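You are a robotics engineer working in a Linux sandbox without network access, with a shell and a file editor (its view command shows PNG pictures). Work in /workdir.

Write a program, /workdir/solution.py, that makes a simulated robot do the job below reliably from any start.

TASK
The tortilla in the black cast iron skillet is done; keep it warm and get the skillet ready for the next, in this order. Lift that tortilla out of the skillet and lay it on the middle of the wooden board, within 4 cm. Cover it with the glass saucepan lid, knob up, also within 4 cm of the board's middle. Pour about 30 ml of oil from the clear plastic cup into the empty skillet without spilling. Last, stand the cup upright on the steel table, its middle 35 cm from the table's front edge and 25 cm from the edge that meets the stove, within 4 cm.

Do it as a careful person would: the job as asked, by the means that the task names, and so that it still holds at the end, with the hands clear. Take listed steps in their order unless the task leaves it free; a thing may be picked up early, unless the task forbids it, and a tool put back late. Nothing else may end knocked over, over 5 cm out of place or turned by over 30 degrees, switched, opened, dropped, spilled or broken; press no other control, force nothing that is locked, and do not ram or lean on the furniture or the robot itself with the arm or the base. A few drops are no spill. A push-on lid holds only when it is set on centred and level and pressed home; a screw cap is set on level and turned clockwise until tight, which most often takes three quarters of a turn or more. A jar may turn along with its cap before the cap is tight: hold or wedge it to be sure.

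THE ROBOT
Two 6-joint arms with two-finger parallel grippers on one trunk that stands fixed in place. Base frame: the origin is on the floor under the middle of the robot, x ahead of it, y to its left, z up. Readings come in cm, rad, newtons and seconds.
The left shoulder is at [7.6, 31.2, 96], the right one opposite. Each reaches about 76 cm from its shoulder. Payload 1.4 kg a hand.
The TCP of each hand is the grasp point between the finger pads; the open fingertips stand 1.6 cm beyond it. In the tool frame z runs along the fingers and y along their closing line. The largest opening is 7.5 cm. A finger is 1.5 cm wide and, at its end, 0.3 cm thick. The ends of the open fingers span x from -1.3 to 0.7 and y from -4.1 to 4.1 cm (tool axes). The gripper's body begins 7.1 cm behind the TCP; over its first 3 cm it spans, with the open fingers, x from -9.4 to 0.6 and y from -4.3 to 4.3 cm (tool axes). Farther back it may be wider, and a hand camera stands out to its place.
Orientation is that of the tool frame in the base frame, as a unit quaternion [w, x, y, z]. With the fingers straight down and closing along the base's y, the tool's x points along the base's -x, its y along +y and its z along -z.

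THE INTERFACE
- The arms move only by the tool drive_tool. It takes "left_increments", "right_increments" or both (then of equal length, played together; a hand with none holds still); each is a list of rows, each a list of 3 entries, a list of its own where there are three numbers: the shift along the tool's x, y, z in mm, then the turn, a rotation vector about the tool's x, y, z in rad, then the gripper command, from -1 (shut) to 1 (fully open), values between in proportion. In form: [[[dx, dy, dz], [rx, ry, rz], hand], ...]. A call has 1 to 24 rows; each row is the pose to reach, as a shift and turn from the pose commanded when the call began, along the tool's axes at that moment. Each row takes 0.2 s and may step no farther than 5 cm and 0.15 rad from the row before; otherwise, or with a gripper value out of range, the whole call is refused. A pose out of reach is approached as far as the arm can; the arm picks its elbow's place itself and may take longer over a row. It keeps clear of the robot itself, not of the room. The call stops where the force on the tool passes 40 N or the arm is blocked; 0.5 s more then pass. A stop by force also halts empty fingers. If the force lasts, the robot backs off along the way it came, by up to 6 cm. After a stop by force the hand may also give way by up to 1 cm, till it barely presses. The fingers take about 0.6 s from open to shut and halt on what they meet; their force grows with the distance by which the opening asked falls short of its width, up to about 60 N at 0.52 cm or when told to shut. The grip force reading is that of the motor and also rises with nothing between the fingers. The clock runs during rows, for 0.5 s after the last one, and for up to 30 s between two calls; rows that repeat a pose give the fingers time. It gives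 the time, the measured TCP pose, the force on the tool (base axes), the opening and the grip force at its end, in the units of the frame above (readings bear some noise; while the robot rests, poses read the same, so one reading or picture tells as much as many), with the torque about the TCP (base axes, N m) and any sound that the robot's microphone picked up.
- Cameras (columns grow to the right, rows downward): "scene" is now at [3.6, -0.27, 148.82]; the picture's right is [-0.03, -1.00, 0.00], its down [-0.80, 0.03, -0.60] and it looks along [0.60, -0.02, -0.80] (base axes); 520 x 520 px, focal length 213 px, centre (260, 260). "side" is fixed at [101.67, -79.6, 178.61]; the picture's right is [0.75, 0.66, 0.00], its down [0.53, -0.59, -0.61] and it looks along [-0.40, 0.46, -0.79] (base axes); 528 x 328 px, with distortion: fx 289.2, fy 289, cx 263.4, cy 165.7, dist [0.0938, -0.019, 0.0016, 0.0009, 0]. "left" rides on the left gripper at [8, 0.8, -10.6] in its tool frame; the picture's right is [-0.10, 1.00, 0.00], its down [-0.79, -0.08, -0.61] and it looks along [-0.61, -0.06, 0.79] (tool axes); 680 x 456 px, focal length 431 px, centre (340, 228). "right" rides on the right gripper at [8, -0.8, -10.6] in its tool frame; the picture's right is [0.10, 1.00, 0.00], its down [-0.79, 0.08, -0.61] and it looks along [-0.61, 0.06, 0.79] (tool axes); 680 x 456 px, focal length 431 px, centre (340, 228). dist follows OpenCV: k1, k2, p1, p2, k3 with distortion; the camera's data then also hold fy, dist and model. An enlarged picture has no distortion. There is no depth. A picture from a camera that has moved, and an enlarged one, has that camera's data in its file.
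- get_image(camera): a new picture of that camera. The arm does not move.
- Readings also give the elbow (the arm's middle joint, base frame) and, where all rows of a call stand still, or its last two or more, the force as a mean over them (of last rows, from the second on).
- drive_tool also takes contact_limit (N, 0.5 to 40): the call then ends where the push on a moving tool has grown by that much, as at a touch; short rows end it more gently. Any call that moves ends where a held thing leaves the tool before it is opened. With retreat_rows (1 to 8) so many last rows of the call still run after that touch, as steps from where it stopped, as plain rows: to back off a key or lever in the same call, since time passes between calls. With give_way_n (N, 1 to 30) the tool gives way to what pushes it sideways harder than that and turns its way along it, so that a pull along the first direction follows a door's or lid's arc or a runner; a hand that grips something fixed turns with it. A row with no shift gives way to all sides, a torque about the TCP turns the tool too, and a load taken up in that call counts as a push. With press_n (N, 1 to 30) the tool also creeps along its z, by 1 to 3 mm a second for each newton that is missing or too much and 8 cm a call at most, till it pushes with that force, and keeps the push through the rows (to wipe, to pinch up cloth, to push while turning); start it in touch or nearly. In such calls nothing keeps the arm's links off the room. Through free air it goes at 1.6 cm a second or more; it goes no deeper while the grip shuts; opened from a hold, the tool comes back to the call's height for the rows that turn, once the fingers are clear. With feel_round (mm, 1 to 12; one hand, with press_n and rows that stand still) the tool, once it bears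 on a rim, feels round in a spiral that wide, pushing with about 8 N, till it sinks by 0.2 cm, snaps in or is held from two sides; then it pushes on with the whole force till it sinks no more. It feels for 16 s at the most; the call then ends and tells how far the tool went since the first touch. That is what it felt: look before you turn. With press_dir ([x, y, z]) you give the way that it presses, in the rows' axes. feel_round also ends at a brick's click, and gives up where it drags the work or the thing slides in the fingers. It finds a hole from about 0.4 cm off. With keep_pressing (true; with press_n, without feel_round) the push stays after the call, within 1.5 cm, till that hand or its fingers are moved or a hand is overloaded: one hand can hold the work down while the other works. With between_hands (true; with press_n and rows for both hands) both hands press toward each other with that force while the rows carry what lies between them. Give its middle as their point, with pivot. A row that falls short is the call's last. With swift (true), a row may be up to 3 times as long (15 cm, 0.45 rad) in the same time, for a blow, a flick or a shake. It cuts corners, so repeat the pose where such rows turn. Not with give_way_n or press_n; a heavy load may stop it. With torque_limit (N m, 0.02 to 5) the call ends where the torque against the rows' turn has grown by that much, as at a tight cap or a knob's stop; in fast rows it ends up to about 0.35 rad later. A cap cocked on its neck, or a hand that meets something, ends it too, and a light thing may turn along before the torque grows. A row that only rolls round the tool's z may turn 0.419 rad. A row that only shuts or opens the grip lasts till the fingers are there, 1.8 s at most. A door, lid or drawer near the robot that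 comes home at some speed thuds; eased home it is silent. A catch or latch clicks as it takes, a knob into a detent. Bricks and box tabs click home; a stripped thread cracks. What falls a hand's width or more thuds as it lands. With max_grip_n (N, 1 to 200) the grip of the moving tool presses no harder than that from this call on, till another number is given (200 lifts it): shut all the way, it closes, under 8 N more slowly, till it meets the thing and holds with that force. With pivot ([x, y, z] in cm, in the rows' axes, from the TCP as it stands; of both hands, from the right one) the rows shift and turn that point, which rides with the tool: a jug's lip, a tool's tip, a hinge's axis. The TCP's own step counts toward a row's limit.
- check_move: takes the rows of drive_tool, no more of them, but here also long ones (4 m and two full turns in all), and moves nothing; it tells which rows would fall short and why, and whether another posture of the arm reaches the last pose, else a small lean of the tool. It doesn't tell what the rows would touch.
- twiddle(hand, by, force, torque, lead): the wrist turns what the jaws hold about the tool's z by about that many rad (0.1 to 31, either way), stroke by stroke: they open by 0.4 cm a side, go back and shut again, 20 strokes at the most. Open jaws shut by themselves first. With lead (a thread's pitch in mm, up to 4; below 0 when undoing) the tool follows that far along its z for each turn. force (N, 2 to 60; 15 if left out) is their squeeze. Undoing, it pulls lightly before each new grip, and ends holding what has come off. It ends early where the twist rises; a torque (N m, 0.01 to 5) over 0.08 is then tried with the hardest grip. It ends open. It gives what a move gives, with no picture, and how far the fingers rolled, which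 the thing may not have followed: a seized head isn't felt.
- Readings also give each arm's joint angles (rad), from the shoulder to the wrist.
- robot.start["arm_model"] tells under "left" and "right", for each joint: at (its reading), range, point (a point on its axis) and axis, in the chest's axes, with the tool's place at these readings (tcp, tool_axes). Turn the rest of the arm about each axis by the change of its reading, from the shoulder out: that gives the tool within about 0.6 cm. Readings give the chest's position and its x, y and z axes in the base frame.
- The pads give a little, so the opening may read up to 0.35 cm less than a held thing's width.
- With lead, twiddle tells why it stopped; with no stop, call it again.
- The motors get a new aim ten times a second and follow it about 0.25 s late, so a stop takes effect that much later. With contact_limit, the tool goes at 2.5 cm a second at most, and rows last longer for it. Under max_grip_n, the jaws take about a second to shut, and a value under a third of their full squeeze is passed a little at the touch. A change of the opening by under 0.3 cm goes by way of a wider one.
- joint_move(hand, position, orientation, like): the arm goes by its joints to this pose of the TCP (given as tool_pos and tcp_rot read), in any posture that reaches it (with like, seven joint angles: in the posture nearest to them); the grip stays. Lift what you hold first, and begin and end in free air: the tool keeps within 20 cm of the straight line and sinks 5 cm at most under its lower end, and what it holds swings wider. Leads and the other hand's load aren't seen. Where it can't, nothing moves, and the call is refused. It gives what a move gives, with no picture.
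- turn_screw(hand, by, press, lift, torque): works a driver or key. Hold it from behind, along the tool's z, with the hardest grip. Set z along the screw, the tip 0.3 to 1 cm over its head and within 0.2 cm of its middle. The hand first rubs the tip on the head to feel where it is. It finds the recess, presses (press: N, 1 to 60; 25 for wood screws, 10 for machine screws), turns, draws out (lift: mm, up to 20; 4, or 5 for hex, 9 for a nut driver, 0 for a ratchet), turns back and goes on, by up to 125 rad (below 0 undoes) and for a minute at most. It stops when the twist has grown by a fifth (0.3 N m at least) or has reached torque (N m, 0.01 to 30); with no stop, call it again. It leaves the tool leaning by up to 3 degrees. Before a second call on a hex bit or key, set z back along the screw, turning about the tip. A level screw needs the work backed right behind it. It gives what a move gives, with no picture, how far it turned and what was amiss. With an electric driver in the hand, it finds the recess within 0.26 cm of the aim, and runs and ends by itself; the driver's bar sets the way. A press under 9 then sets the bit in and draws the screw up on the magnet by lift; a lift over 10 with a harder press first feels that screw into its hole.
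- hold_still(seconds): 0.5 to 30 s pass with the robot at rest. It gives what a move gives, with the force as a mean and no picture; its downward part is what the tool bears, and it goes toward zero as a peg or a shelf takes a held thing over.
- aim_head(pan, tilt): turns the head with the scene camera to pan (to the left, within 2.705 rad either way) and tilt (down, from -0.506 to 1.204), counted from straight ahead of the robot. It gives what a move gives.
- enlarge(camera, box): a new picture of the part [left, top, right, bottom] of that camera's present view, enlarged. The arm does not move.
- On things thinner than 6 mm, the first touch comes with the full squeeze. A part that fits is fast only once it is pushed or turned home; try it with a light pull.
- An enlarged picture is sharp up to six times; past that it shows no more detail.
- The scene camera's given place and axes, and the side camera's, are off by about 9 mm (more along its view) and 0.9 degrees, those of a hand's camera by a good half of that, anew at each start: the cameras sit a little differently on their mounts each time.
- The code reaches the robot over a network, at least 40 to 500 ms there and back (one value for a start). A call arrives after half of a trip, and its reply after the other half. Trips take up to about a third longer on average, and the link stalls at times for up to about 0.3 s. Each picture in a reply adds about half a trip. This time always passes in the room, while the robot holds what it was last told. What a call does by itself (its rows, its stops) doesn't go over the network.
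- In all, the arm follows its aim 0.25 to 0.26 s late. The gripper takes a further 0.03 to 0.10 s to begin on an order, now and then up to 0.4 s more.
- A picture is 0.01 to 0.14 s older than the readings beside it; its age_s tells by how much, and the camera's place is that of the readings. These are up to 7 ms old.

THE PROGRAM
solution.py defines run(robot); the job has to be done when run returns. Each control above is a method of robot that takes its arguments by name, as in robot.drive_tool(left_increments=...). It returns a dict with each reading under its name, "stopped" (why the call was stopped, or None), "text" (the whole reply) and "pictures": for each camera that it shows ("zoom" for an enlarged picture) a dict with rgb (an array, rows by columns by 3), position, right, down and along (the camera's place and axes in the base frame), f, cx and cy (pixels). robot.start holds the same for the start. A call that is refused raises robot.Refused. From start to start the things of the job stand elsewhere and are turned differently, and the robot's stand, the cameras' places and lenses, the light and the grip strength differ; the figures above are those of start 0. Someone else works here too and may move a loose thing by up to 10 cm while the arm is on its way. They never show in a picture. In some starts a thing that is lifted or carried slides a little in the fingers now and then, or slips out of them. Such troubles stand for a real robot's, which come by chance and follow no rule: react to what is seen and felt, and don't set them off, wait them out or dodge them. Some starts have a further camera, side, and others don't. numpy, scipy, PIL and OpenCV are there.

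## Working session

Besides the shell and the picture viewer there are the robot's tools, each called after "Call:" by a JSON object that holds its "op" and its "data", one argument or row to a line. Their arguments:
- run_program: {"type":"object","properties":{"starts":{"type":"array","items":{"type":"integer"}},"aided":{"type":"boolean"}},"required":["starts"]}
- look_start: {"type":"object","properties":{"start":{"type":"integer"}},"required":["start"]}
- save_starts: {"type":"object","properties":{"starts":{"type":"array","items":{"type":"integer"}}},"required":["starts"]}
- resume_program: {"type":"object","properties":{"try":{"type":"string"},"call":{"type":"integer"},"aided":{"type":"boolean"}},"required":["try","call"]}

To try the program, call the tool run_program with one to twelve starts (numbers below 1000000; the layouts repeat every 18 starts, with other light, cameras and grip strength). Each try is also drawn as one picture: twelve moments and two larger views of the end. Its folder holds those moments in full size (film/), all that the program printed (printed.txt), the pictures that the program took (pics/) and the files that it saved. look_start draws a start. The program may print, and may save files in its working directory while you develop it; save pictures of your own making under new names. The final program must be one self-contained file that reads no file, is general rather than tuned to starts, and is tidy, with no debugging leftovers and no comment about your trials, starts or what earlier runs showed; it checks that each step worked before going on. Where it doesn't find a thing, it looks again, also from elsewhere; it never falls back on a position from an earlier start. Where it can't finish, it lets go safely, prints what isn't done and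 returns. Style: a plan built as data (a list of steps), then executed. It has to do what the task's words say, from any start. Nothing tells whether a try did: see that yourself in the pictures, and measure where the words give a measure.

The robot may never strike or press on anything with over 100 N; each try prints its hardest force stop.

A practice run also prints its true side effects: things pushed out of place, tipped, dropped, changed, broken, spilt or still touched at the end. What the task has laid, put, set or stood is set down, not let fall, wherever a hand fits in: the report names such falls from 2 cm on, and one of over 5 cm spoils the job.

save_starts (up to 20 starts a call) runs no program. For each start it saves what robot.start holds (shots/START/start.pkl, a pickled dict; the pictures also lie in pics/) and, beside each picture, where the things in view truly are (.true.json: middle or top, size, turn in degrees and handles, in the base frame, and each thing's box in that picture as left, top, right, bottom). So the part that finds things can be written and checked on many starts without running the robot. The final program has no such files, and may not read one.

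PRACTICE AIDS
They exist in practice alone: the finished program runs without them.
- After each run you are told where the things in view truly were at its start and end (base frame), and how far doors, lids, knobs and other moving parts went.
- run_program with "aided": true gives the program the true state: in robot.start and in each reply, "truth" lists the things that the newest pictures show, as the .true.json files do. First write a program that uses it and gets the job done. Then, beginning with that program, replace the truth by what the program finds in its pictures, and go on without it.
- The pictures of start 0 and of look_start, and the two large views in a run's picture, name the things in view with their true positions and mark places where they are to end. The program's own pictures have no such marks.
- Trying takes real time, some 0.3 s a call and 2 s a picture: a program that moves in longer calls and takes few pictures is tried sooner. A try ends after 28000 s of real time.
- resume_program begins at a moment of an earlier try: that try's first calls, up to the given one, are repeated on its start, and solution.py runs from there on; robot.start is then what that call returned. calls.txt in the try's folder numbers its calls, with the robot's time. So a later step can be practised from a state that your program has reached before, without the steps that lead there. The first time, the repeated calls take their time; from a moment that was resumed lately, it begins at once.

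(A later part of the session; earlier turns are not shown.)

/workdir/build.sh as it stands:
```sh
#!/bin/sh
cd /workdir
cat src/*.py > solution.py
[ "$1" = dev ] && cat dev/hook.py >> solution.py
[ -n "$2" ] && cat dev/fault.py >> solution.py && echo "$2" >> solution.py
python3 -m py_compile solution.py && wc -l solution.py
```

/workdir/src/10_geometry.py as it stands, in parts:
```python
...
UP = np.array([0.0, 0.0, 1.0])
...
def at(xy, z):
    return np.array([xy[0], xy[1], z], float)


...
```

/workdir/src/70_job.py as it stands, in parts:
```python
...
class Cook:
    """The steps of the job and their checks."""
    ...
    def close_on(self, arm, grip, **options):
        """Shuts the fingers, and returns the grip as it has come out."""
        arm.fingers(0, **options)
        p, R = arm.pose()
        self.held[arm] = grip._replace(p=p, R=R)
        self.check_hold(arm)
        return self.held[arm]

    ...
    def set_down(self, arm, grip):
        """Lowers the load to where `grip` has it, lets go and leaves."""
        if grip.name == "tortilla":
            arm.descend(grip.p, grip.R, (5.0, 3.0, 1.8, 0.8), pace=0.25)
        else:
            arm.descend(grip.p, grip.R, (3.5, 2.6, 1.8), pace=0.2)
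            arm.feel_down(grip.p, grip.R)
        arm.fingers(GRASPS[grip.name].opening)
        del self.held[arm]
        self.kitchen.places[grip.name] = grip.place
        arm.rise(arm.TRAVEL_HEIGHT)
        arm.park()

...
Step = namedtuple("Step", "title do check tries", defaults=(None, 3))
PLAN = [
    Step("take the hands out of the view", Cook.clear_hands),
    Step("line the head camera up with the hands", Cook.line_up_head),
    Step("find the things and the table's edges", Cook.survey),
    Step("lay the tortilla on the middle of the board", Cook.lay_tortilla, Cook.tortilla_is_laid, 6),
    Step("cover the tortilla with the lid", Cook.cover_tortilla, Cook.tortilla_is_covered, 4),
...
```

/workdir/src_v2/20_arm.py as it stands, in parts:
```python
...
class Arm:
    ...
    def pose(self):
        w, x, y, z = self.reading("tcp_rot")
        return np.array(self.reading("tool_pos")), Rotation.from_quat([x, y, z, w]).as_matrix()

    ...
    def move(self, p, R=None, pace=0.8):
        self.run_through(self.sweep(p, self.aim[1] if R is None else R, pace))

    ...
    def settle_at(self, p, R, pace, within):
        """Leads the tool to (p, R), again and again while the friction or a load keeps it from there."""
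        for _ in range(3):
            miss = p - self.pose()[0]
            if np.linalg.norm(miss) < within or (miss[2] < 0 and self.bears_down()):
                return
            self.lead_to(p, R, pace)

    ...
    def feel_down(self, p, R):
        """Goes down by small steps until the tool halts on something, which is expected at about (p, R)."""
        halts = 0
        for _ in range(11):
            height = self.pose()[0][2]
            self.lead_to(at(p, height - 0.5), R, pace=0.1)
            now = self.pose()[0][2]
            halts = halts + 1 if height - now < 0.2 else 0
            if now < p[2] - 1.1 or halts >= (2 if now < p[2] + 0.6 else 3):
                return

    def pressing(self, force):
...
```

```bash
cd /workdir; awk '/still 86 lid/,/hold 99/' runs/025_start233/log.txt | cut -c1-190; echo; awk '/grip knob_pose/{n++} n==1' runs/025_start235/log.txt | head -19| cut -c1-190; echo; grep -h -A1 "fingers.*left 0" runs/02[015]*/log.txt | grep -v "^--" | paste - - | sed 's/  */ /g' | awk '{print}' | cut -c1-175 | sed 's/fingers [0-9]* left 0//; s/F \[[^]]*\]//; s/tilt.*//' | head -50
```

```text
   still 86 lid True 0.76 lid [44.0, 21.0, 92.9] tilt 0 z [90.0, 95.8] open 
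     lead 87 left miss [ 0.05  0.19 -0.15] [ 0.12 -0.11  0.28] at [44.47 20.07 99.43] lead [ 0.07 -0.02 -0.46] dR [0.31 0.14 0.08] F [1.2, 0.1, 2.5] gap 7.51
     lead 88 left miss [-0.01  0.02 -0.03] [-0.    0.13 -0.02] at [44.53 20.24 98.31] lead [ 0.06 -0.   -0.49] dR [0.31 0.27 0.06] F [-3.1, 0.3, 0.4] gap 7.51
     lead 89 left miss [-0.21  0.12 -0.  ] [0.09 0.26 0.13] at [44.73 20.14 97.28] lead [-0.15  0.11 -0.49] dR [0.4  0.53 0.19] F [1.8, -0.5, 2.8] gap 7.51
   still 90 lid True 0.52 lid [44.0, 21.0, 92.9] tilt 0 z [90.0, 95.8] open 
     lead 91 left miss [ 0.12 -0.12  0.27] [-0.36 -0.45 -0.24] at [44.4  20.38 96.51] lead [-0.03 -0.01 -0.22] dR [ 0.04  0.08 -0.05] F [-3.4, 1.3, -1.4] gap 7.51
     lead 92 left miss [ 0.03  0.01 -0.2 ] [-0.11  0.14 -0.06] at [44.49 20.25 96.21] lead [ 0.   -0.01 -0.42] dR [-0.07  0.22 -0.11] F [4.0, -0.9, 2.5] gap 7.51
     lead 93 left miss [-0.09  0.05 -0.07] [-0.09  0.28 -0.05] at [44.61 20.21 95.78] lead [-0.09  0.04 -0.49] dR [-0.16  0.5  -0.16] F [0.7, 0.2, 1.9] gap 7.51
     lead 94 left miss [ 0.09 -0.06  0.11] [-0.12  0.03 -0.05] at [44.43 20.32 95.17] lead [ 0.   -0.03 -0.38] dR [-0.28  0.53 -0.21] F [1.4, -1.1, 1.3] gap 7.51
     lead 95 left miss [-0.13 -0.03 -0.2 ] [-0.09  0.25 -0.06] at [44.65 20.29 94.87] lead [-0.13 -0.06 -0.58] dR [-0.38  0.78 -0.27] F [-0.4, -0.2, 1.4] gap 7.51
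     lead 96 left miss [-0.09  0.07  0.01] [ 0.37 -0.14  0.24] at [44.61 20.19 94.36] lead [-0.22  0.   -0.57] dR [-0.01  0.64 -0.04] F [2.3, -0.1, 2.8] gap 7.51
     lead 97 left miss [-0.45  0.13 -0.39] [0.46 1.16 0.09] at [44.97 20.13 94.25] lead [-0.67  0.13 -0.96] dR [0.45 1.8  0.05] F [2.3, -1.3, 4.4] gap 7.51
     lead 98 left miss [-0.69  0.32 -0.44] [0.64 2.02 0.24] at [45.21 19.94 94.19] lead [-1.36  0.44 -1.4 ] dR [1.08 3.82 0.29] F [0.6, 0.4, 3.3] gap 7.51
   fingers 99 left 0 at [45.88 19.92 94.82] lead [-2.03  0.46 -2.03] dR [1.18 5.78 0.02] F [1.1, -0.1, 3.8] gap 0.0
       lid [42.7, 20.9, 92.9] tilt 0 z [90.0, 95.8] open 
   hold 99 at [45.88 19.92 94.82] lead [-2.03  0.46 -2.03] dR [1.18 5.78 0.02] F [1.1, -0.1, 3.8] gap 0.0 lid [42.7, 20.9, 92.9] tilt 0 z [90.0, 95.8] open 

   grip knob_pose 37 [0, 0] [8.9, 9.0] 0.0s
   still 85 lid True 0.82 lid [37.8, 25.0, 92.9] tilt 0 z [90.0, 95.8] open 
     lead 86 left miss [-0.12  0.2  -0.25] [-0.17 -0.15  0.18] at [37.89 24.8  99.53] lead [-0.06  0.17 -0.28] dR [-0.03 -0.58  0.1 ] F [2.3, 0.7, 2.8] gap 7.5
     lead 87 left miss [0.01 0.08 0.2 ] [ 0.02 -0.02  0.  ] at [37.76 24.92 98.08] lead [-0.05  0.25 -0.08] dR [-0.   -0.61  0.1 ] F [2.2, -1.5, 1.7] gap 7.5
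     lead 88 left miss [ 0.12 -0.09 -0.01] [ 0.04  0.19 -0.  ] at [37.65 25.09 97.29] lead [ 0.07  0.16 -0.09] dR [ 0.04 -0.41  0.1 ] F [2.6, -0.3, 1.5] gap 7.5
   still 89 lid True 0.61 lid [37.8, 25.0, 92.9] tilt 0 z [90.0, 95.8] open 
     lead 90 left miss [-0.06 -0.08 -0.36] [ 0.07  0.55 -0.  ] at [37.83 25.08 97.15] lead [ 0.01  0.08 -0.45] dR [0.11 0.14 0.09] F [-0.2, -1.1, 4.1] gap 7.5
     lead 91 left miss [ 0.03 -0.04  0.08] [-0.08 -0.01 -0.03] at [37.74 25.04 96.57] lead [ 0.04  0.04 -0.37] dR [0.02 0.13 0.06] F [-1.6, -0.1, 1.6] gap 7.5
     lead 92 left miss [-0.04  0.04 -0.14] [-0.1   0.21  0.07] at [37.81 24.96 96.21] lead [-0.    0.07 -0.51] dR [-0.08  0.33  0.12] F [-0.1, 0.2, 1.6] gap 7.5
     lead 93 left miss [-0.02 -0.05  0.06] [ 0.19  0.18 -0.08] at [37.79 25.05 95.65] lead [-0.02  0.02 -0.45] dR [0.1  0.51 0.05] F [0.3, -0.1, 3.0] gap 7.5
     lead 94 left miss [ 0.09 -0.    0.1 ] [ 0.08 -0.28  0.14] at [37.68 25.   95.05] lead [ 0.07  0.02 -0.35] dR [0.18 0.23 0.19] F [0.5, 0.1, 1.3] gap 7.5
     lead 95 left miss [-0.05  0.07  0.  ] [ 0.08 -0.28  0.14] at [37.82 24.93 94.55] lead [ 0.02  0.09 -0.35] dR [ 0.26 -0.05  0.33] F [0.4, 0.6, 1.7] gap 7.5
     lead 96 left miss [-0.32  0.09 -0.22] [ 0.24  0.9  -0.08] at [38.09 24.91 94.27] lead [-0.3   0.18 -0.57] dR [0.5  0.86 0.26] F [3.0, 1.2, 2.9] gap 7.5
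     lead 97 left miss [-0.33  0.04 -0.47] [ 0.3   1.16 -0.18] at [38.1  24.96 94.24] lead [-0.63  0.22 -1.04] dR [0.8  2.01 0.08] F [0.3, 0.1, 4.3] gap 7.5
     lead 98 left miss [-0.34  0.09 -0.46] [ 0.38  1.26 -0.04] at [38.11 24.91 94.2 ] lead [-0.97  0.31 -1.5 ] dR [1.18 3.27 0.03] F [-2.1, 0.7, 4.1] gap 7.5
   fingers 99 left 0 at [38.84 24.81 94.67] lead [-1.7   0.41 -1.97] dR [ 1.29  5.12 -0.2 ] F [2.2, -1.0, 6.3] gap 3.89
       lid [38.0, 24.9, 92.9] tilt 0 z [90.0, 95.8] open 
   hold 99 at [38.84 24.81 94.67] lead [-1.7   0.41 -1.97] dR [ 1.29  5.12 -0.2 ] F [2.2, -1.0, 6.3] gap 3.89 lid [38.0, 24.9, 92.9] tilt 0 z [90.0, 95.8] open 
!! 100 drive_tool stopped in row 10 (left hand): the held thing left the tool; the commanded pose is now the measured one []

  at [51.23 16.8 95.8 ] lead [-0.37 0.28 -1.07] dR [1.12 1.53 0.02]  gap 3.92	 lid [51.1, 17.1, 93.0] 
  at [42.87 22.4 95.18] lead [-0.09 -0.05 -0.34] dR [ 0.07 0.35 -0.21]  gap 3.93	 lid [42.6, 22.1, 92.9] 
  at [55. 27.11 96.83] lead [-1.43 -0.16 -2.74] dR [-0.51 5.39 -0.25]  gap 3.91	 lid [54.1, 27.5, 92.9] 
  at [40.44 30.48 95.01] lead [ 0.09 0.03 -0.19] dR [-0.03 0.1 0.01]  gap 4.0	 lid [40.6, 30.5, 92.9] 
  at [54.13 21.69 95.22] lead [-0.38 0.1 -0.53] dR [ 0.88 1.04 -0.09]  gap 3.99	 lid [54.2, 21.5, 92.9] 
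  at [44.19 23.01 95.17] lead [-0.11 -0.12 -0.27] dR [ 0.1 0.41 -0.1 ]  gap 4.03	 lid [44.3, 23.0, 92.9] 
  at [46.79 29.8 96.08] lead [-0.71 -0.04 -1.25] dR [0.09 2.56 0.01]  gap 3.97	 lid [46.8, 29.7, 92.9] 
  at [45.46 29.85 96.08] lead [-0.92 0.01 -1.38] dR [0.01 2.92 0.09]  gap 3.94	 lid [45.3, 29.8, 92.9] 
  at [47.81 27.86 95.09] lead [-0.02 0. -0.4 ] dR [0.09 0.25 0. ]  gap 4.0	 lid [47.5, 27.8, 92.9] 
  at [42.84 22.51 93.82] lead [-0.06 -0.07 -0.32] dR [ 0.05 0.08 -0.31]  gap 4.01	 lid [42.6, 22.2, 92.9] 
  at [52.23 27.17 96.86] lead [-1.33 -0.43 -2.37] dR [-1.28 5. -0.1 ]  gap 3.92	 lid [51.5, 27.4, 93.0] 
  at [39.67 26.19 95.32] lead [-1.02 0.32 -1.5 ] dR [1.2 3.69 0.02]  gap 3.99	 lid [39.8, 26.3, 92.9] 
  at [43.58 24.02 95.6 ] lead [-1.5 0.3 -2.06] dR [1.19 5.13 0.16]  gap 3.92	 lid [43.0, 24.3, 92.9] 
  at [44.55 16.73 94.96] lead [-1.39 0.62 -2.17] dR [2.25 5.03 0.11]  gap 3.89	 lid [43.9, 17.0, 92.9] 
  at [45.11 20.57 94.59] lead [-1.59 -0.17 -1.65] dR [-0.41 4.77 -0.44]  gap 3.88	 lid [44.0, 20.8, 92.9] 
  at [56.34 29.12 95.63] lead [-0.83 0.12 -1.05] dR [ 0.67 2.68 -0.03]  gap 3.56	 lid [54.4, 29.2, 92.9] 
  at [45.53 20.07 94.69] lead [-1.7 0.32 -1.88] dR [1.22 4.86 0.03]  gap 3.72	 lid [43.9, 20.6, 92.9] 
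  at [45.57 28.37 94.72] lead [-1.3 0.1 -1.47] dR [ 0.62 3.78 -0.06]  gap 3.84	 lid [44.2, 28.5, 93.0] 
  at [38.89 24.77 94.7 ] lead [-1.41 0.18 -1.55] dR [ 0.6 4.17 -0.23]  gap 3.89	 lid [38.1, 24.8, 92.9] 
  at [44.37 16.76 95.07] lead [-1.03 0.52 -1.76] dR [1.5 3.83 0.38]  gap 3.91	 lid [43.9, 17.1, 92.9] 
  at [45.19 20.51 94.57] lead [-0.87 -0.1 -1.27] dR [-0.18 3.26 -0.17]  gap 3.86	 lid [43.9, 20.6, 92.9] 
  at [49.62 32.32 95.65] lead [-1.01 0.17 -1.78] dR [0.28 3.78 0.21]  gap 3.86	 lid [48.6, 32.3, 92.9] 
  at [45.88 19.92 94.82] lead [-2.03 0.46 -2.03] dR [1.18 5.78 0.02]  gap 0.0	 lid [42.7, 20.9, 92.9] 
  at [49.96 23.89 94.75] lead [-1.73 0.17 -1.97] dR [ 0.85 4.99 -0.43]  gap 3.73	 lid [48.3, 24.2, 92.9] 
  at [49.36 23.07 94.74] lead [-1.56 0.11 -2.12] dR [ 0.25 4.6 -0.52]  gap 3.65	 lid [47.5, 23.4, 92.9] 
  at [46.02 28.44 94.6 ] lead [-1.27 0.15 -1.57] dR [0.27 4.2 0.13]  gap 3.76	 lid [44.3, 28.6, 92.9] 
  at [38.84 24.81 94.67] lead [-1.7 0.41 -1.97] dR [ 1.29 5.12 -0.2 ]  gap 3.89	 lid [38.0, 24.9, 92.9] 
  at [36.43 25.3 94.7 ] lead [-1.44 0.39 -1.69] dR [1.03 4.57 0.29]  gap 3.88	 lid [35.6, 25.4, 92.9] 
  at [34.52 25.57 94.6 ] lead [-1.95 0.37 -1.75] dR [1.24 5.99 0.01]  gap 3.85	 lid [33.4, 25.7, 92.9] 
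  at [48.12 26.28 94.73] lead [-1.41 0.26 -1.72] dR [0.47 4.44 0.59]  gap 3.86	 lid [47.1, 26.3, 92.9] 
  at [48.19 18.99 95.3 ] lead [-0.81 0.37 -1.56] dR [1.2 3.27 0.05]  gap 3.74	 lid [46.6, 19.7, 92.9] 
  at [42.59 22.47 93.51] lead [ 0.01 -0.08 -0.19] dR [ 0. 0.19 -0.5 ]  gap 4.03	 lid [42.6, 22.2, 92.9] 
  at [48.06 28.32 95.86] lead [-1.33 0.15 -2.08] dR [0.33 4.98 0.31]  gap 3.87	 lid [47.5, 28.4, 92.9] 
  at [52.25 27.17 96.78] lead [-1.07 -0.34 -2.45] dR [-1.45 4.21 -0.3 ]  gap 3.94	 lid [51.5, 27.4, 92.9] 
  at [42. 22.56 94.6 ] lead [-1.43 0.22 -1.68] dR [ 0.49 4.51 -0.2 ]  gap 3.94	 lid [41.4, 22.6, 92.9] 
```

```bash
cd /workdir; cat > dev/sub.py <<'EOF'
def sub(p,a,b):
    p='/workdir/'+p; s=open(p).read(); assert s.count(a)==1,(p,a,s.count(a)); open(p,'w').write(s.replace(a,b))
EOF
python3 - <<'EOF'
exec(open('/workdir/dev/sub.py').read())
sub('src/20_arm.py','''        """Goes down by small steps until the tool halts on something, which is expected at about (p, R)."""
        halts = 0
        for _ in range(11):
            height = self.pose()[0][2]
''','''        """Goes down by small steps until the tool halts on something, which is expected at about (p, R).

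        Returns the aim with which the tool was a step above that.
        """
        clear, halts = self.aim, 0
        for _ in range(12):
            height, aim = self.pose()[0][2], self.aim
''')
sub('src/20_arm.py','''            if now < p[2] - 1.1 or halts >= (2 if now < p[2] + 0.6 else 3):
                return
''','''            clear = clear if halts else aim
            if now < p[2] - 1.1 or halts >= (2 if now < p[2] + 0.6 else 3):
                break
        return clear
''')
sub('src/70_job.py','''        arm.feel_down(grip.p, grip.R)
        grip = self.close_on(arm, grip)
''','''        arm.move(*arm.feel_down(grip.p - 0.5 * UP, grip.R), pace=0.15)
        arm.settle_at(at(grip.p, arm.pose()[0][2] + 0.25), grip.R, pace=0.15, within=0.2)
        grip = self.close_on(arm, grip)
''')
EOF
cat >> dev/fault.py <<'EOF'
def lid_only():
    PLAN[:] = PLAN[:3] + [Step("lid", Cook.put_lid_aside, None, 2)] * 2
EOF
./build.sh dev 'lid_only()'
```

```text
1353 solution.py
```

Call:
{"op": "run_program", "data": {
  "starts": [233,235,204,202,234,215],
  "aided": true
}}

```text
start 233: the program ran to its end; ended at 194 s after 147 calls; force stops 0; side effects: none; picture: runs/026_start233/film.png
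truly, at the start (base frame, cm): tortilla middle [57.8, -40.6, 90.6], its own corners [[64.8, -40.8, 90.6], [57.9, -33.7, 90.6], [50.7, -40.5, 90.6], [57.6, -47.6, 90.6]], 100% lying open; board top [44.0, -8.0, 92.2], turned -90.0 degrees; saucepan lid middle [44.0, 21.0, 92.9], turned -90.0 degrees; deli cup middle [65.0, -15.0, 93.8], turned -90.0 degrees; cast iron skillet middle [64.3, -41.0, 93.4], turned 0.0 degrees; steel table top [70.0, 48.1, 90.0], turned -90.0 degrees; hot plate knob middle [48.2, -44.0, 80.0], turned to 180.0 degrees (shut 0.0, open 180.0); wooden board middle [44.0, -8.0, 91.1], turned -90.0 degrees; middle drawer middle [46.9, 48.2, 75.4], slid to 0.0 (shut 0.0, open 38.0); cooler handle middle [60.7, 59.5, 100.0], turned to 112.0 degrees (shut 112.0, open 0.0); offset spatula middle [42.0, 74.9, 91.4], turned -90.0 degrees; right drawer middle [46.9, 0.9, 75.4], slid to 0.0 (shut 0.0, open 38.0)
truly, at the end (base frame, cm): tortilla middle [57.8, -40.6, 90.6], its own corners [[64.8, -40.8, 90.6], [57.9, -33.7, 90.6], [50.7, -40.5, 90.6], [57.6, -47.6, 90.6]], 100% lying open; board top [44.0, -8.0, 92.2], turned -90.0 degrees; saucepan lid middle [44.0, 20.4, 92.9], turned -94.0 degrees; deli cup middle [65.0, -15.0, 93.8], turned -90.0 degrees; cast iron skillet middle [64.3, -41.0, 93.4], turned 0.0 degrees; hot plate knob middle [48.2, -44.0, 80.0], turned to 180.0 degrees (shut 0.0, open 180.0); offset spatula middle [42.0, 74.9, 91.4], turned -90.0 degrees; middle drawer middle [46.9, 48.2, 75.4], slid to 0.0 (shut 0.0, open 38.0); cooler handle middle [60.7, 59.5, 100.0], turned to 112.0 degrees (shut 112.0, open 0.0)
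truly, parts that move: hot plate knob turns from 0 (shut) to 180 (open) degrees: 180 at the start, 180 to 180 on the way, 180 at the end; middle drawer slides from 0 (shut) to 380 (open) mm: 0 at the start, 0 to 0 on the way, 0 at the end; cooler handle turns from 112 (shut) to 0 (open) degrees: 112 at the start, 112 to 112 on the way, 112 at the end; right drawer slides from 0 (shut) to 380 (open) mm: 0 at the start, 0 to 0 on the way, 0 at the end; press lever turns from 0 (shut) to 183 (open) degrees: 183 at the start, 183 to 183 on the way, 183 at the end; cooler lid turns from 0 (shut) to 108 (open) degrees: -0 at the start, -0 to -0 on the way, -0 at the end
!! 60 drive_tool stopped in row 10 (left hand): the held thing left the tool; the commanded pose is now the measured one []
Trouble: the left arm was stopped: stopped in row 10 (left hand): the held thing left the tool; the commanded pose is now the measured one.
FAILED put_lid_aside False 61 t=80
Done, with about 0 ml of oil in the skillet.

start 235: the program ran to its end; ended at 187 s after 116 calls; force stops 0; side effects: none; picture: runs/026_start235/film.png
truly, at the start (base frame, cm): tortilla middle [62.6, -41.2, 90.6], its own corners [[58.1, -46.5, 90.6], [67.9, -45.6, 90.6], [67.2, -35.8, 90.6], [57.3, -36.6, 90.6]], 100% lying open; board top [44.0, -8.0, 92.2], turned -90.0 degrees; saucepan lid middle [37.8, 25.0, 92.9], turned 76.0 degrees; deli cup middle [64.7, -4.2, 93.8], turned -100.0 degrees; cast iron skillet middle [58.2, -46.0, 93.4], turned -129.0 degrees; steel table top [70.0, 48.1, 90.0], turned -90.0 degrees; hot plate knob middle [48.2, -44.0, 80.0], turned to 180.0 degrees (shut 0.0, open 180.0); wooden board middle [44.0, -8.0, 91.1], turned -90.0 degrees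; middle drawer middle [46.9, 48.2, 75.4], slid to 0.0 (shut 0.0, open 38.0); cooler handle middle [60.7, 59.5, 100.0], turned to 112.0 degrees (shut 112.0, open 0.0); offset spatula middle [42.0, 74.9, 91.4], turned -90.0 degrees; right drawer middle [46.9, 0.9, 75.4], slid to 0.0 (shut 0.0, open 38.0)
truly, at the end (base frame, cm): tortilla middle [62.6, -41.2, 90.6], its own corners [[58.1, -46.5, 90.6], [67.9, -45.6, 90.6], [67.2, -35.8, 90.6], [57.3, -36.6, 90.6]], 100% lying open; board top [44.0, -8.0, 92.2], turned -90.0 degrees; saucepan lid middle [38.0, 24.7, 92.9], turned 75.0 degrees; deli cup middle [64.7, -4.2, 93.8], turned -100.0 degrees; cast iron skillet middle [58.2, -46.0, 93.4], turned -129.0 degrees; hot plate knob middle [48.2, -44.0, 80.0], turned to 180.0 degrees (shut 0.0, open 180.0); offset spatula middle [42.0, 74.9, 91.4], turned -90.0 degrees; middle drawer middle [46.9, 48.2, 75.4], slid to 0.0 (shut 0.0, open 38.0); cooler handle middle [60.7, 59.5, 100.0], turned to 112.0 degrees (shut 112.0, open 0.0)
truly, parts that move: hot plate knob turns from 0 (shut) to 180 (open) degrees: 180 at the start, 180 to 180 on the way, 180 at the end; middle drawer slides from 0 (shut) to 380 (open) mm: 0 at the start, 0 to 0 on the way, 0 at the end; cooler handle turns from 112 (shut) to 0 (open) degrees: 112 at the start, 112 to 112 on the way, 112 at the end; right drawer slides from 0 (shut) to 380 (open) mm: 0 at the start, 0 to 0 on the way, 0 at the end; press lever turns from 0 (shut) to 183 (open) degrees: 183 at the start, 183 to 183 on the way, 183 at the end
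Done, with about 0 ml of oil in the skillet.

start 204: the program ran to its end; ended at 166 s after 119 calls; force stops 0; side effects: none; picture: runs/026_start204/film.png
truly, at the start (base frame, cm): tortilla middle [64.2, -40.0, 90.6], its own corners [[71.3, -39.9, 90.6], [64.1, -33.1, 90.6], [57.2, -40.2, 90.6], [64.4, -47.0, 90.6]], 100% lying open; board top [44.0, -8.0, 92.2], turned -90.0 degrees; saucepan lid middle [51.1, 27.5, 92.9], turned -93.0 degrees; deli cup middle [74.2, -20.5, 93.8], turned -9.0 degrees; cast iron skillet middle [70.8, -40.1, 93.4], turned 2.0 degrees; steel table top [70.0, 48.1, 90.0], turned -90.0 degrees; hot plate knob middle [48.2, -44.0, 80.0], turned to 180.0 degrees (shut 0.0, open 180.0); wooden board middle [44.0, -8.0, 91.1], turned -90.0 degrees; middle drawer middle [46.9, 48.2, 75.4], slid to 0.0 (shut 0.0, open 38.0); cooler handle middle [60.7, 59.5, 100.0], turned to 112.0 degrees (shut 112.0, open 0.0); offset spatula middle [42.0, 74.9, 91.4], turned -90.0 degrees; right drawer middle [46.9, 0.9, 75.4], slid to 0.0 (shut 0.0, open 38.0)
truly, at the end (base frame, cm): tortilla middle [64.2, -40.0, 90.6], its own corners [[71.3, -39.9, 90.6], [64.1, -33.1, 90.6], [57.2, -40.2, 90.6], [64.4, -47.0, 90.6]], 100% lying open; board top [44.0, -8.0, 92.2], turned -90.0 degrees; saucepan lid middle [51.1, 27.1, 92.9], turned -83.0 degrees; deli cup middle [74.2, -20.5, 93.8], turned -9.0 degrees; cast iron skillet middle [70.8, -40.1, 93.4], turned 2.0 degrees; steel table top [70.0, 48.1, 90.0], turned -90.0 degrees; middle drawer middle [46.9, 48.2, 75.4], slid to 0.0 (shut 0.0, open 38.0); hot plate knob middle [48.2, -44.0, 80.0], turned to 180.0 degrees (shut 0.0, open 180.0); cooler handle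 middle [60.7, 59.5, 100.0], turned to 112.0 degrees (shut 112.0, open 0.0); offset spatula middle [42.0, 74.9, 91.4], turned -90.0 degrees
truly, parts that move: hot plate knob turns from 0 (shut) to 180 (open) degrees: 180 at the start, 180 to 180 on the way, 180 at the end; middle drawer slides from 0 (shut) to 380 (open) mm: 0 at the start, 0 to 0 on the way, 0 at the end; cooler handle turns from 112 (shut) to 0 (open) degrees: 112 at the start, 112 to 112 on the way, 112 at the end; right drawer slides from 0 (shut) to 380 (open) mm: 0 at the start, 0 to 0 on the way, 0 at the end; press lever turns from 0 (shut) to 183 (open) degrees: 183 at the start, 183 to 183 on the way, 183 at the end; cooler lid turns from 0 (shut) to 108 (open) degrees: -0 at the start, -0 to -0 on the way, -0 at the end
Done, with about 0 ml of oil in the skillet.

start 202: the program ran to its end; ended at 184 s after 117 calls; force stops 0; side effects: none; picture: runs/026_start202/film.png
truly, at the start (base frame, cm): tortilla middle [57.8, -50.6, 90.6], its own corners [[61.6, -56.5, 90.6], [63.6, -46.8, 90.6], [53.9, -44.6, 90.6], [51.9, -54.4, 90.6]], 100% lying open; board top [42.3, -16.4, 92.2], turned -80.0 degrees; saucepan lid middle [42.7, 22.6, 92.9], turned -170.0 degrees; deli cup middle [73.6, -23.5, 93.8], turned 88.0 degrees; cast iron skillet middle [61.1, -56.2, 93.4], turned -56.0 degrees; middle drawer middle [46.9, 38.2, 75.4], slid to 0.0 (shut 0.0, open 38.0); hot plate knob middle [48.2, -54.0, 80.0], turned to 180.0 degrees (shut 0.0, open 180.0); cooler handle middle [60.7, 49.5, 100.0], turned to 112.0 degrees (shut 112.0, open 0.0); wooden board middle [42.3, -16.4, 91.1], turned -80.0 degrees; offset spatula middle [42.0, 64.9, 91.4], turned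 -90.0 degrees; cooler lid middle [70.3, 49.5, 107.8], turned to -0.0 degrees (shut 0.0, open 108.0)
truly, at the end (base frame, cm): tortilla middle [57.8, -50.6, 90.6], its own corners [[61.6, -56.5, 90.6], [63.6, -46.8, 90.6], [53.9, -44.6, 90.6], [51.9, -54.4, 90.6]], 100% lying open; board top [42.3, -16.4, 92.2], turned -80.0 degrees; saucepan lid middle [42.8, 22.2, 92.9], turned -170.0 degrees; deli cup middle [73.6, -23.5, 93.8], turned 88.0 degrees; cast iron skillet middle [61.1, -56.2, 93.4], turned -56.0 degrees; offset spatula middle [42.0, 64.9, 91.4], turned -90.0 degrees; hot plate knob middle [48.2, -54.0, 80.0], turned to 180.0 degrees (shut 0.0, open 180.0); cooler handle middle [60.7, 49.5, 100.0], turned to 112.0 degrees (shut 112.0, open 0.0); middle drawer middle [46.9, 38.2, 75.4], slid to 0.0 (shut 0.0, open 38.0); wooden board middle [42.3, -16.4, 91.1], turned -80.0 degrees
truly, parts that move: middle drawer slides from 0 (shut) to 380 (open) mm: 0 at the start, 0 to 0 on the way, 0 at the end; hot plate knob turns from 0 (shut) to 180 (open) degrees: 180 at the start, 180 to 180 on the way, 180 at the end; cooler handle turns from 112 (shut) to 0 (open) degrees: 112 at the start, 112 to 112 on the way, 112 at the end; cooler lid turns from 0 (shut) to 108 (open) degrees: -0 at the start, -0 to -0 on the way, -0 at the end; right drawer slides from 0 (shut) to 380 (open) mm: 0 at the start, 0 to 0 on the way, 0 at the end; press lever turns from 0 (shut) to 183 (open) degrees: 183 at the start, 183 to 183 on the way, 183 at the end
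Done, with about 0 ml of oil in the skillet.

start 234: the program ran to its end; ended at 153 s after 113 calls; force stops 0; side effects: none; picture: runs/026_start234/film.png
truly, at the start (base frame, cm): tortilla middle [56.0, -42.5, 90.6], its own corners [[59.5, -48.6, 90.6], [62.0, -39.1, 90.6], [52.5, -36.4, 90.6], [49.9, -46.0, 90.6]], 100% lying open; board top [44.0, -8.0, 92.2], turned -90.0 degrees; saucepan lid middle [44.1, 29.1, 92.9], turned 1.0 degrees; deli cup middle [68.1, -8.7, 93.8], turned 8.0 degrees; cast iron skillet middle [59.0, -48.3, 93.4], turned -59.0 degrees; steel table top [70.0, 48.1, 90.0], turned -90.0 degrees; hot plate knob middle [48.2, -44.0, 80.0], turned to 180.0 degrees (shut 0.0, open 180.0); wooden board middle [44.0, -8.0, 91.1], turned -90.0 degrees; middle drawer middle [46.9, 48.2, 75.4], slid to 0.0 (shut 0.0, open 38.0); cooler handle middle [60.7, 59.5, 100.0], turned to 112.0 degrees (shut 112.0, open 0.0); offset spatula middle [42.0, 74.9, 91.4], turned -90.0 degrees; right drawer middle [46.9, 0.9, 75.4], slid to 0.0 (shut 0.0, open 38.0)
truly, at the end (base frame, cm): tortilla middle [56.0, -42.5, 90.6], its own corners [[59.5, -48.6, 90.6], [62.0, -39.1, 90.6], [52.5, -36.4, 90.6], [49.9, -46.0, 90.6]], 100% lying open; board top [44.0, -8.0, 92.2], turned -90.0 degrees; saucepan lid middle [44.6, 28.5, 92.9], turned 2.0 degrees; deli cup middle [68.1, -8.7, 93.8], turned 8.0 degrees; cast iron skillet middle [59.0, -48.3, 93.4], turned -59.0 degrees; steel table top [70.0, 48.1, 90.0], turned -90.0 degrees; hot plate knob middle [48.2, -44.0, 80.0], turned to 180.0 degrees (shut 0.0, open 180.0); offset spatula middle [42.0, 74.9, 91.4], turned -90.0 degrees; middle drawer middle [46.9,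 48.2, 75.4], slid to 0.0 (shut 0.0, open 38.0); cooler handle middle [60.7, 59.5, 100.0], turned to 112.0 degrees (shut 112.0, open 0.0)
truly, parts that move: hot plate knob turns from 0 (shut) to 180 (open) degrees: 180 at the start, 180 to 180 on the way, 180 at the end; middle drawer slides from 0 (shut) to 380 (open) mm: 0 at the start, 0 to 0 on the way, 0 at the end; cooler handle turns from 112 (shut) to 0 (open) degrees: 112 at the start, 112 to 112 on the way, 112 at the end; right drawer slides from 0 (shut) to 380 (open) mm: 0 at the start, 0 to 0 on the way, 0 at the end; press lever turns from 0 (shut) to 183 (open) degrees: 183 at the start, 183 to 183 on the way, 183 at the end; cooler lid turns from 0 (shut) to 108 (open) degrees: -0 at the start, -0 to -0 on the way, -0 at the end
Done, with about 0 ml of oil in the skillet.

start 215: the program ran to its end; ended at 145 s after 112 calls; force stops 0; side effects: none; picture: runs/026_start215/film.png
truly, at the start (base frame, cm): tortilla middle [57.8, -40.6, 90.6], its own corners [[64.8, -40.8, 90.6], [57.9, -33.7, 90.6], [50.7, -40.5, 90.6], [57.6, -47.6, 90.6]], 100% lying open; board top [44.0, -8.0, 92.2], turned -90.0 degrees; saucepan lid middle [44.0, 21.0, 92.9], turned -90.0 degrees; deli cup middle [65.0, -15.0, 93.8], turned -90.0 degrees; cast iron skillet middle [64.3, -41.0, 93.4], turned 0.0 degrees; hot plate knob middle [48.2, -44.0, 80.0], turned to 180.0 degrees (shut 0.0, open 180.0); wooden board middle [44.0, -8.0, 91.1], turned -90.0 degrees; middle drawer middle [46.9, 48.2, 75.4], slid to 0.0 (shut 0.0, open 38.0); cooler handle middle [60.7, 59.5, 100.0], turned to 112.0 degrees (shut 112.0, open 0.0); offset spatula middle [42.0, 74.9, 91.4], turned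 -90.0 degrees; right drawer middle [46.9, 0.9, 75.4], slid to 0.0 (shut 0.0, open 38.0)
truly, at the end (base frame, cm): tortilla middle [57.8, -40.6, 90.6], its own corners [[64.8, -40.8, 90.6], [57.9, -33.7, 90.6], [50.7, -40.5, 90.6], [57.6, -47.6, 90.6]], 100% lying open; board top [44.0, -8.0, 92.2], turned -90.0 degrees; saucepan lid middle [44.3, 19.9, 92.9], turned -89.0 degrees; deli cup middle [65.0, -15.0, 93.8], turned -90.0 degrees; cast iron skillet middle [64.3, -41.0, 93.4], turned 0.0 degrees; hot plate knob middle [48.2, -44.0, 80.0], turned to 180.0 degrees (shut 0.0, open 180.0); offset spatula middle [42.0, 74.9, 91.4], turned -90.0 degrees; middle drawer middle [46.9, 48.2, 75.4], slid to 0.0 (shut 0.0, open 38.0); cooler handle middle [60.7, 59.5, 100.0], turned to 112.0 degrees (shut 112.0, open 0.0)
truly, parts that move: hot plate knob turns from 0 (shut) to 180 (open) degrees: 180 at the start, 180 to 180 on the way, 180 at the end; middle drawer slides from 0 (shut) to 380 (open) mm: 0 at the start, 0 to 0 on the way, 0 at the end; cooler handle turns from 112 (shut) to 0 (open) degrees: 112 at the start, 112 to 112 on the way, 112 at the end; right drawer slides from 0 (shut) to 380 (open) mm: 0 at the start, 0 to 0 on the way, 0 at the end; press lever turns from 0 (shut) to 183 (open) degrees: 183 at the start, 183 to 183 on the way, 183 at the end
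Done, with about 0 ml of oil in the skillet.
```

```bash
cd /workdir; for r in runs/026*; do echo $r; grep -h -A1 "fingers.*left 0" $r/log.txt | grep -v "^--" | paste - - | sed 's/  */ /g' | sed 's/fingers [0-9]* left 0//; s/F \[[^]]*\]//; s/tilt.*//'; done; grep -B1 -A3 "fingers.*left 0" runs/026_start233/log.txt | head -8 | cut -c1-200; grep -h "hold.* lid " runs/026*/log.txt | grep -o "tilt [0-9]*" | sort | uniq -c
```

```text
runs/026_start202
  at [42.92 22.46 94.35] lead [ 0.07 -0.16 0.26] dR [-0.2 -0.39 -0.03]  gap 3.96	 lid [42.6, 22.2, 92.9] 
  at [42.93 21.99 94.36] lead [-0.12 -0.04 -0.14] dR [-0.4 0.35 0.1 ]  gap 3.96	 lid [42.7, 21.8, 92.9] 
runs/026_start204
  at [51.37 19.98 96.31] lead [-0.24 -0.17 -0.8 ] dR [-0.67 1.41 0.15]  gap 3.93	 lid [51.0, 20.7, 93.0] 
  at [51.85 26.72 96.76] lead [ 0.12 -0.07 0.26] dR [-0.21 -0.12 -0.23]  gap 3.99	 lid [51.3, 27.0, 92.9] 
runs/026_start215
  at [44.66 19.99 95.27] lead [-0.37 0.23 -0.62] dR [ 0.95 1.27 -0.24]  gap 3.94	 lid [44.2, 20.2, 93.2] 
  at [44.99 19.24 95.3 ] lead [-0.26 0.25 -0.49] dR [ 1.2 1.14 -0.2 ]  gap 3.94	 lid [44.7, 19.5, 93.2] 
runs/026_start233
  at [45.03 20.13 95.24] lead [-0.12 0.21 -0.56] dR [ 0.79 1.37 -0.02]  gap 3.89	 lid [44.1, 20.4, 93.2] 
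  at [47.86 22.38 95.28] lead [-0.21 0.09 -0.39] dR [ 0.18 0.74 -0.16]  gap 3.97	 lid [47.9, 22.5, 93.2] 
  at [46. 19.19 95.26] lead [-0.08 0.16 -0.16] dR [ 0.61 0.08 -0.06]  gap 3.92	 lid [45.2, 19.5, 93.1] 
runs/026_start234
  at [45.09 28.57 95.05] lead [ 0.14 -0.02 0.07] dR [ 0.23 -0.27 -0.08]  gap 3.9	 lid [44.1, 28.7, 93.0] 
  at [45.47 27.93 95.14] lead [-0.22 0.31 -0.43] dR [ 1.1 1.09 -0.03]  gap 3.9	 lid [44.5, 28.2, 93.2] 
runs/026_start235
  at [37.88 24.76 94.96] lead [-0.02 0.1 -0.12] dR [0.59 0.26 0.04]  gap 3.98	 lid [38.0, 24.7, 93.0] 
  at [38.1 24.41 94.99] lead [ 0.16 0.24 -0.02] dR [ 0.59 -0.24 0.06]  gap 3.97	 lid [38.1, 24.4, 93.0] 
     lead 58 left miss [-0.06 -0.05 -0.04] [-0.18 -0.18 -0.08] at [44.75 20.36 94.7 ] lead [ 0.16 -0.02 -0.02] dR [-0.09  0.3   0.17] F [-1.7, 0.5, 0.2] gap 7.51
   fingers 59 left 0 at [45.03 20.13 95.24] lead [-0.12  0.21 -0.56] dR [ 0.79  1.37 -0.02] F [-4.0, 0.8, 0.7] gap 3.89
       lid [44.1, 20.4, 93.2] tilt 2 z [90.0, 96.4] open 
   hold 59 at [45.03 20.13 95.24] lead [-0.12  0.21 -0.56] dR [ 0.79  1.37 -0.02] F [-4.0, 0.8, 0.7] gap 3.89 lid [44.1, 20.4, 93.2] tilt 2 z [90.0, 96.4] open 
!! 60 drive_tool stopped in row 10 (left hand): the held thing left the tool; the commanded pose is now the measured one []
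--
     lead 90 left miss [ 0.02 -0.04 -0.18] [-0.19  0.19 -0.19] at [47.56 22.6  94.95] lead [ 0.09 -0.13 -0.06] dR [-0.64  0.34 -0.33] F [-4.6, 1.3, -2.1] gap 7.51
   fingers 91 left 0 at [47.86 22.38 95.28] lead [-0.21  0.09 -0.39] dR [ 0.18  0.74 -0.16] F [2.5, 0.3, 2.1] gap 3.97
      6 tilt 0
      2 tilt 1
      5 tilt 2
```

```bash
cd /workdir; ./build.sh dev 'drop("tortilla", 0.0); drop("lid", 0.6); PLAN[5:]=[]'
```

```text
1353 solution.py
```

Call:
{"op": "run_program", "data": {
  "starts": [242,243,244],
  "aided": true
}}

```text
start 242: the program ran to its end; ended at 244 s after 147 calls; force stops 0; side effects: none; picture: runs/027_start242/film.png
truly, at the start (base frame, cm): tortilla middle [64.4, -49.0, 90.6], its own corners [[62.3, -55.7, 90.6], [71.0, -51.2, 90.6], [66.6, -42.3, 90.6], [57.8, -46.9, 90.6]], 100% lying open; board top [49.0, -13.0, 92.2], turned -90.0 degrees; saucepan lid middle [54.1, 21.3, 92.9], turned -30.0 degrees; deli cup middle [75.0, -23.5, 93.8], turned -14.0 degrees; cast iron skillet middle [62.2, -55.2, 93.4], turned -107.0 degrees; steel table top [75.0, 43.1, 90.0], turned -90.0 degrees; wooden board middle [49.0, -13.0, 91.1], turned -90.0 degrees; middle drawer middle [51.9, 43.2, 75.4], slid to 0.0 (shut 0.0, open 38.0); right drawer middle [51.9, -4.1, 75.4], slid to 0.0 (shut 0.0, open 38.0); hot plate knob middle [53.2, -49.0, 80.0], turned to 180.0 degrees (shut 0.0, open 180.0); cooler handle middle [65.7, 54.5, 100.0], turned to 112.0 degrees (shut 112.0, open 0.0)
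truly, at the end (base frame, cm): tortilla middle [48.4, -13.9, 92.3], its own corners [[50.9, -20.4, 92.3], [54.8, -11.4, 92.3], [45.9, -7.3, 92.3], [41.9, -16.4, 92.3]], 100% lying open; board top [49.0, -13.0, 92.2], turned -90.0 degrees; saucepan lid middle [49.3, -13.6, 95.3], turned -65.0 degrees; deli cup middle [75.0, -23.5, 93.8], turned -14.0 degrees; cast iron skillet middle [62.2, -55.2, 93.4], turned -107.0 degrees; steel table top [75.0, 43.1, 90.0], turned -90.0 degrees; offset spatula middle [47.0, 69.9, 91.4], turned -90.0 degrees; hot plate knob middle [53.2, -49.0, 80.0], turned to 180.0 degrees (shut 0.0, open 180.0); middle drawer middle [51.9, 43.2, 75.4], slid to 0.0 (shut 0.0, open 38.0); cooler handle middle [65.7, 54.5, 100.0], turned to 112.0 degrees (shut 112.0, open 0.0)
truly, parts that move: middle drawer slides from 0 (shut) to 380 (open) mm: 0 at the start, 0 to 0 on the way, 0 at the end; right drawer slides from 0 (shut) to 380 (open) mm: 0 at the start, 0 to 0 on the way, 0 at the end; hot plate knob turns from 0 (shut) to 180 (open) degrees: 180 at the start, 180 to 180 on the way, 180 at the end; cooler handle turns from 112 (shut) to 0 (open) degrees: 112 at the start, 112 to 112 on the way, 112 at the end; press lever turns from 0 (shut) to 183 (open) degrees: 183 at the start, 183 to 183 on the way, 183 at the end; cooler lid turns from 0 (shut) to 108 (open) degrees: -0 at the start, -0 to -0 on the way, -0 at the end
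INJECT carry_to_board
Trouble: the tortilla is not in the fingers as it should be.
FAILED lay_tortilla False 61 t=103
INJECT carry_to_board
Done, with about 0 ml of oil in the skillet.

start 243: the program ran to its end; ended at 222 s after 142 calls; force stops 0; side effects: none; picture: runs/027_start243/film.png
truly, at the start (base frame, cm): tortilla middle [57.9, -53.5, 90.6], its own corners [[57.7, -60.5, 90.6], [64.8, -53.6, 90.6], [58.0, -46.4, 90.6], [50.9, -53.3, 90.6]], 100% lying open; board top [41.3, -16.1, 92.2], turned 88.0 degrees; saucepan lid middle [44.3, 23.2, 92.9], turned -43.0 degrees; deli cup middle [71.8, -30.2, 93.8], turned 104.0 degrees; cast iron skillet middle [57.5, -60.0, 93.4], turned -90.0 degrees; middle drawer middle [46.9, 38.2, 75.4], slid to 0.0 (shut 0.0, open 38.0); hot plate knob middle [48.2, -54.0, 80.0], turned to 180.0 degrees (shut 0.0, open 180.0); cooler handle middle [60.7, 49.5, 100.0], turned to 112.0 degrees (shut 112.0, open 0.0); wooden board middle [41.3, -16.1, 91.1], turned 88.0 degrees; offset spatula middle [42.0, 64.9, 91.4], turned -90.0 degrees; cooler lid middle [70.3, 49.5, 107.8], turned to -0.0 degrees (shut 0.0, open 108.0); beach cooler middle [70.5, 49.5, 98.2], turned -90.0 degrees
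truly, at the end (base frame, cm): tortilla middle [40.2, -15.6, 92.3], its own corners [[46.0, -19.6, 92.3], [44.1, -9.9, 92.3], [34.4, -11.7, 92.3], [36.2, -21.4, 92.3]], 100% lying open; board top [41.3, -16.1, 92.2], turned 88.0 degrees; saucepan lid middle [40.5, -16.0, 95.3], turned -85.0 degrees; deli cup middle [71.8, -30.2, 93.8], turned 104.0 degrees; cast iron skillet middle [57.5, -60.0, 93.4], turned -90.0 degrees; steel table top [70.0, 38.1, 90.0], turned -90.0 degrees; offset spatula middle [42.0, 64.9, 91.4], turned -90.0 degrees; hot plate knob middle [48.2, -54.0, 80.0], turned to 180.0 degrees (shut 0.0, open 180.0); cooler handle middle [60.7, 49.5, 100.0], turned to 112.0 degrees (shut 112.0, open 0.0); middle drawer middle [46.9, 38.2, 75.4], slid to 0.0 (shut 0.0, open 38.0); wooden board middle [41.3, -16.1, 91.1], turned 88.0 degrees
truly, parts that move: middle drawer slides from 0 (shut) to 380 (open) mm: 0 at the start, 0 to 0 on the way, 0 at the end; hot plate knob turns from 0 (shut) to 180 (open) degrees: 180 at the start, 180 to 180 on the way, 180 at the end; cooler handle turns from 112 (shut) to 0 (open) degrees: 112 at the start, 112 to 112 on the way, 112 at the end; cooler lid turns from 0 (shut) to 108 (open) degrees: -0 at the start, -0 to -0 on the way, -0 at the end; right drawer slides from 0 (shut) to 380 (open) mm: 0 at the start, 0 to 0 on the way, 0 at the end; press lever turns from 0 (shut) to 183 (open) degrees: 183 at the start, 183 to 183 on the way, 183 at the end
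INJECT carry_to_board
Trouble: the tortilla is not in the fingers as it should be.
FAILED lay_tortilla False 56 t=86
INJECT carry_to_board
Done, with about 0 ml of oil in the skillet.

start 244: the program ran to its end; ended at 223 s after 138 calls; force stops 0; side effects: none; picture: runs/027_start244/film.png
truly, at the start (base frame, cm): tortilla middle [54.4, -43.4, 90.6], its own corners [[57.6, -49.7, 90.6], [60.6, -40.3, 90.6], [51.3, -37.1, 90.6], [48.2, -46.5, 90.6]], 100% lying open; board top [44.0, -8.0, 92.2], turned -90.0 degrees; saucepan lid middle [46.4, 29.6, 92.9], turned -86.0 degrees; deli cup middle [70.3, -12.4, 93.8], turned 20.0 degrees; cast iron skillet middle [57.1, -49.4, 93.4], turned -62.0 degrees; steel table top [70.0, 48.1, 90.0], turned -90.0 degrees; hot plate knob middle [48.2, -44.0, 80.0], turned to 180.0 degrees (shut 0.0, open 180.0); wooden board middle [44.0, -8.0, 91.1], turned -90.0 degrees; middle drawer middle [46.9, 48.2, 75.4], slid to 0.0 (shut 0.0, open 38.0); cooler handle middle [60.7, 59.5, 100.0], turned to 112.0 degrees (shut 112.0, open 0.0); offset spatula middle [42.0, 74.9, 91.4], turned -90.0 degrees; right drawer middle [46.9, 0.9, 75.4], slid to 0.0 (shut 0.0, open 38.0)
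truly, at the end (base frame, cm): tortilla middle [43.4, -9.2, 92.3], its own corners [[49.4, -12.9, 92.3], [47.0, -3.3, 92.3], [37.4, -5.5, 92.3], [39.7, -15.2, 92.3]], 100% lying open; board top [44.0, -8.0, 92.2], turned -90.0 degrees; saucepan lid middle [45.0, -8.2, 95.3], turned -129.0 degrees; deli cup middle [70.3, -12.4, 93.8], turned 20.0 degrees; cast iron skillet middle [57.1, -49.4, 93.4], turned -62.0 degrees; steel table top [70.0, 48.1, 90.0], turned -90.0 degrees; hot plate knob middle [48.2, -44.0, 80.0], turned to 180.0 degrees (shut 0.0, open 180.0); middle drawer middle [46.9, 48.2, 75.4], slid to 0.0 (shut 0.0, open 38.0); offset spatula middle [42.0, 74.9, 91.4], turned -90.0 degrees; cooler handle middle [60.7, 59.5, 100.0], turned to 112.0 degrees (shut 112.0, open 0.0)
truly, parts that move: hot plate knob turns from 0 (shut) to 180 (open) degrees: 180 at the start, 180 to 180 on the way, 180 at the end; middle drawer slides from 0 (shut) to 380 (open) mm: 0 at the start, 0 to 0 on the way, 0 at the end; cooler handle turns from 112 (shut) to 0 (open) degrees: 112 at the start, 112 to 112 on the way, 112 at the end; right drawer slides from 0 (shut) to 380 (open) mm: 0 at the start, 0 to 0 on the way, 0 at the end; press lever turns from 0 (shut) to 183 (open) degrees: 183 at the start, 183 to 183 on the way, 183 at the end; cooler lid turns from 0 (shut) to 108 (open) degrees: -0 at the start, -0 to -0 on the way, -0 at the end
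INJECT carry_to_board
Trouble: the tortilla is not in the fingers as it should be.
FAILED lay_tortilla False 56 t=88
INJECT carry_to_board
Done, with about 0 ml of oil in the skillet.
```

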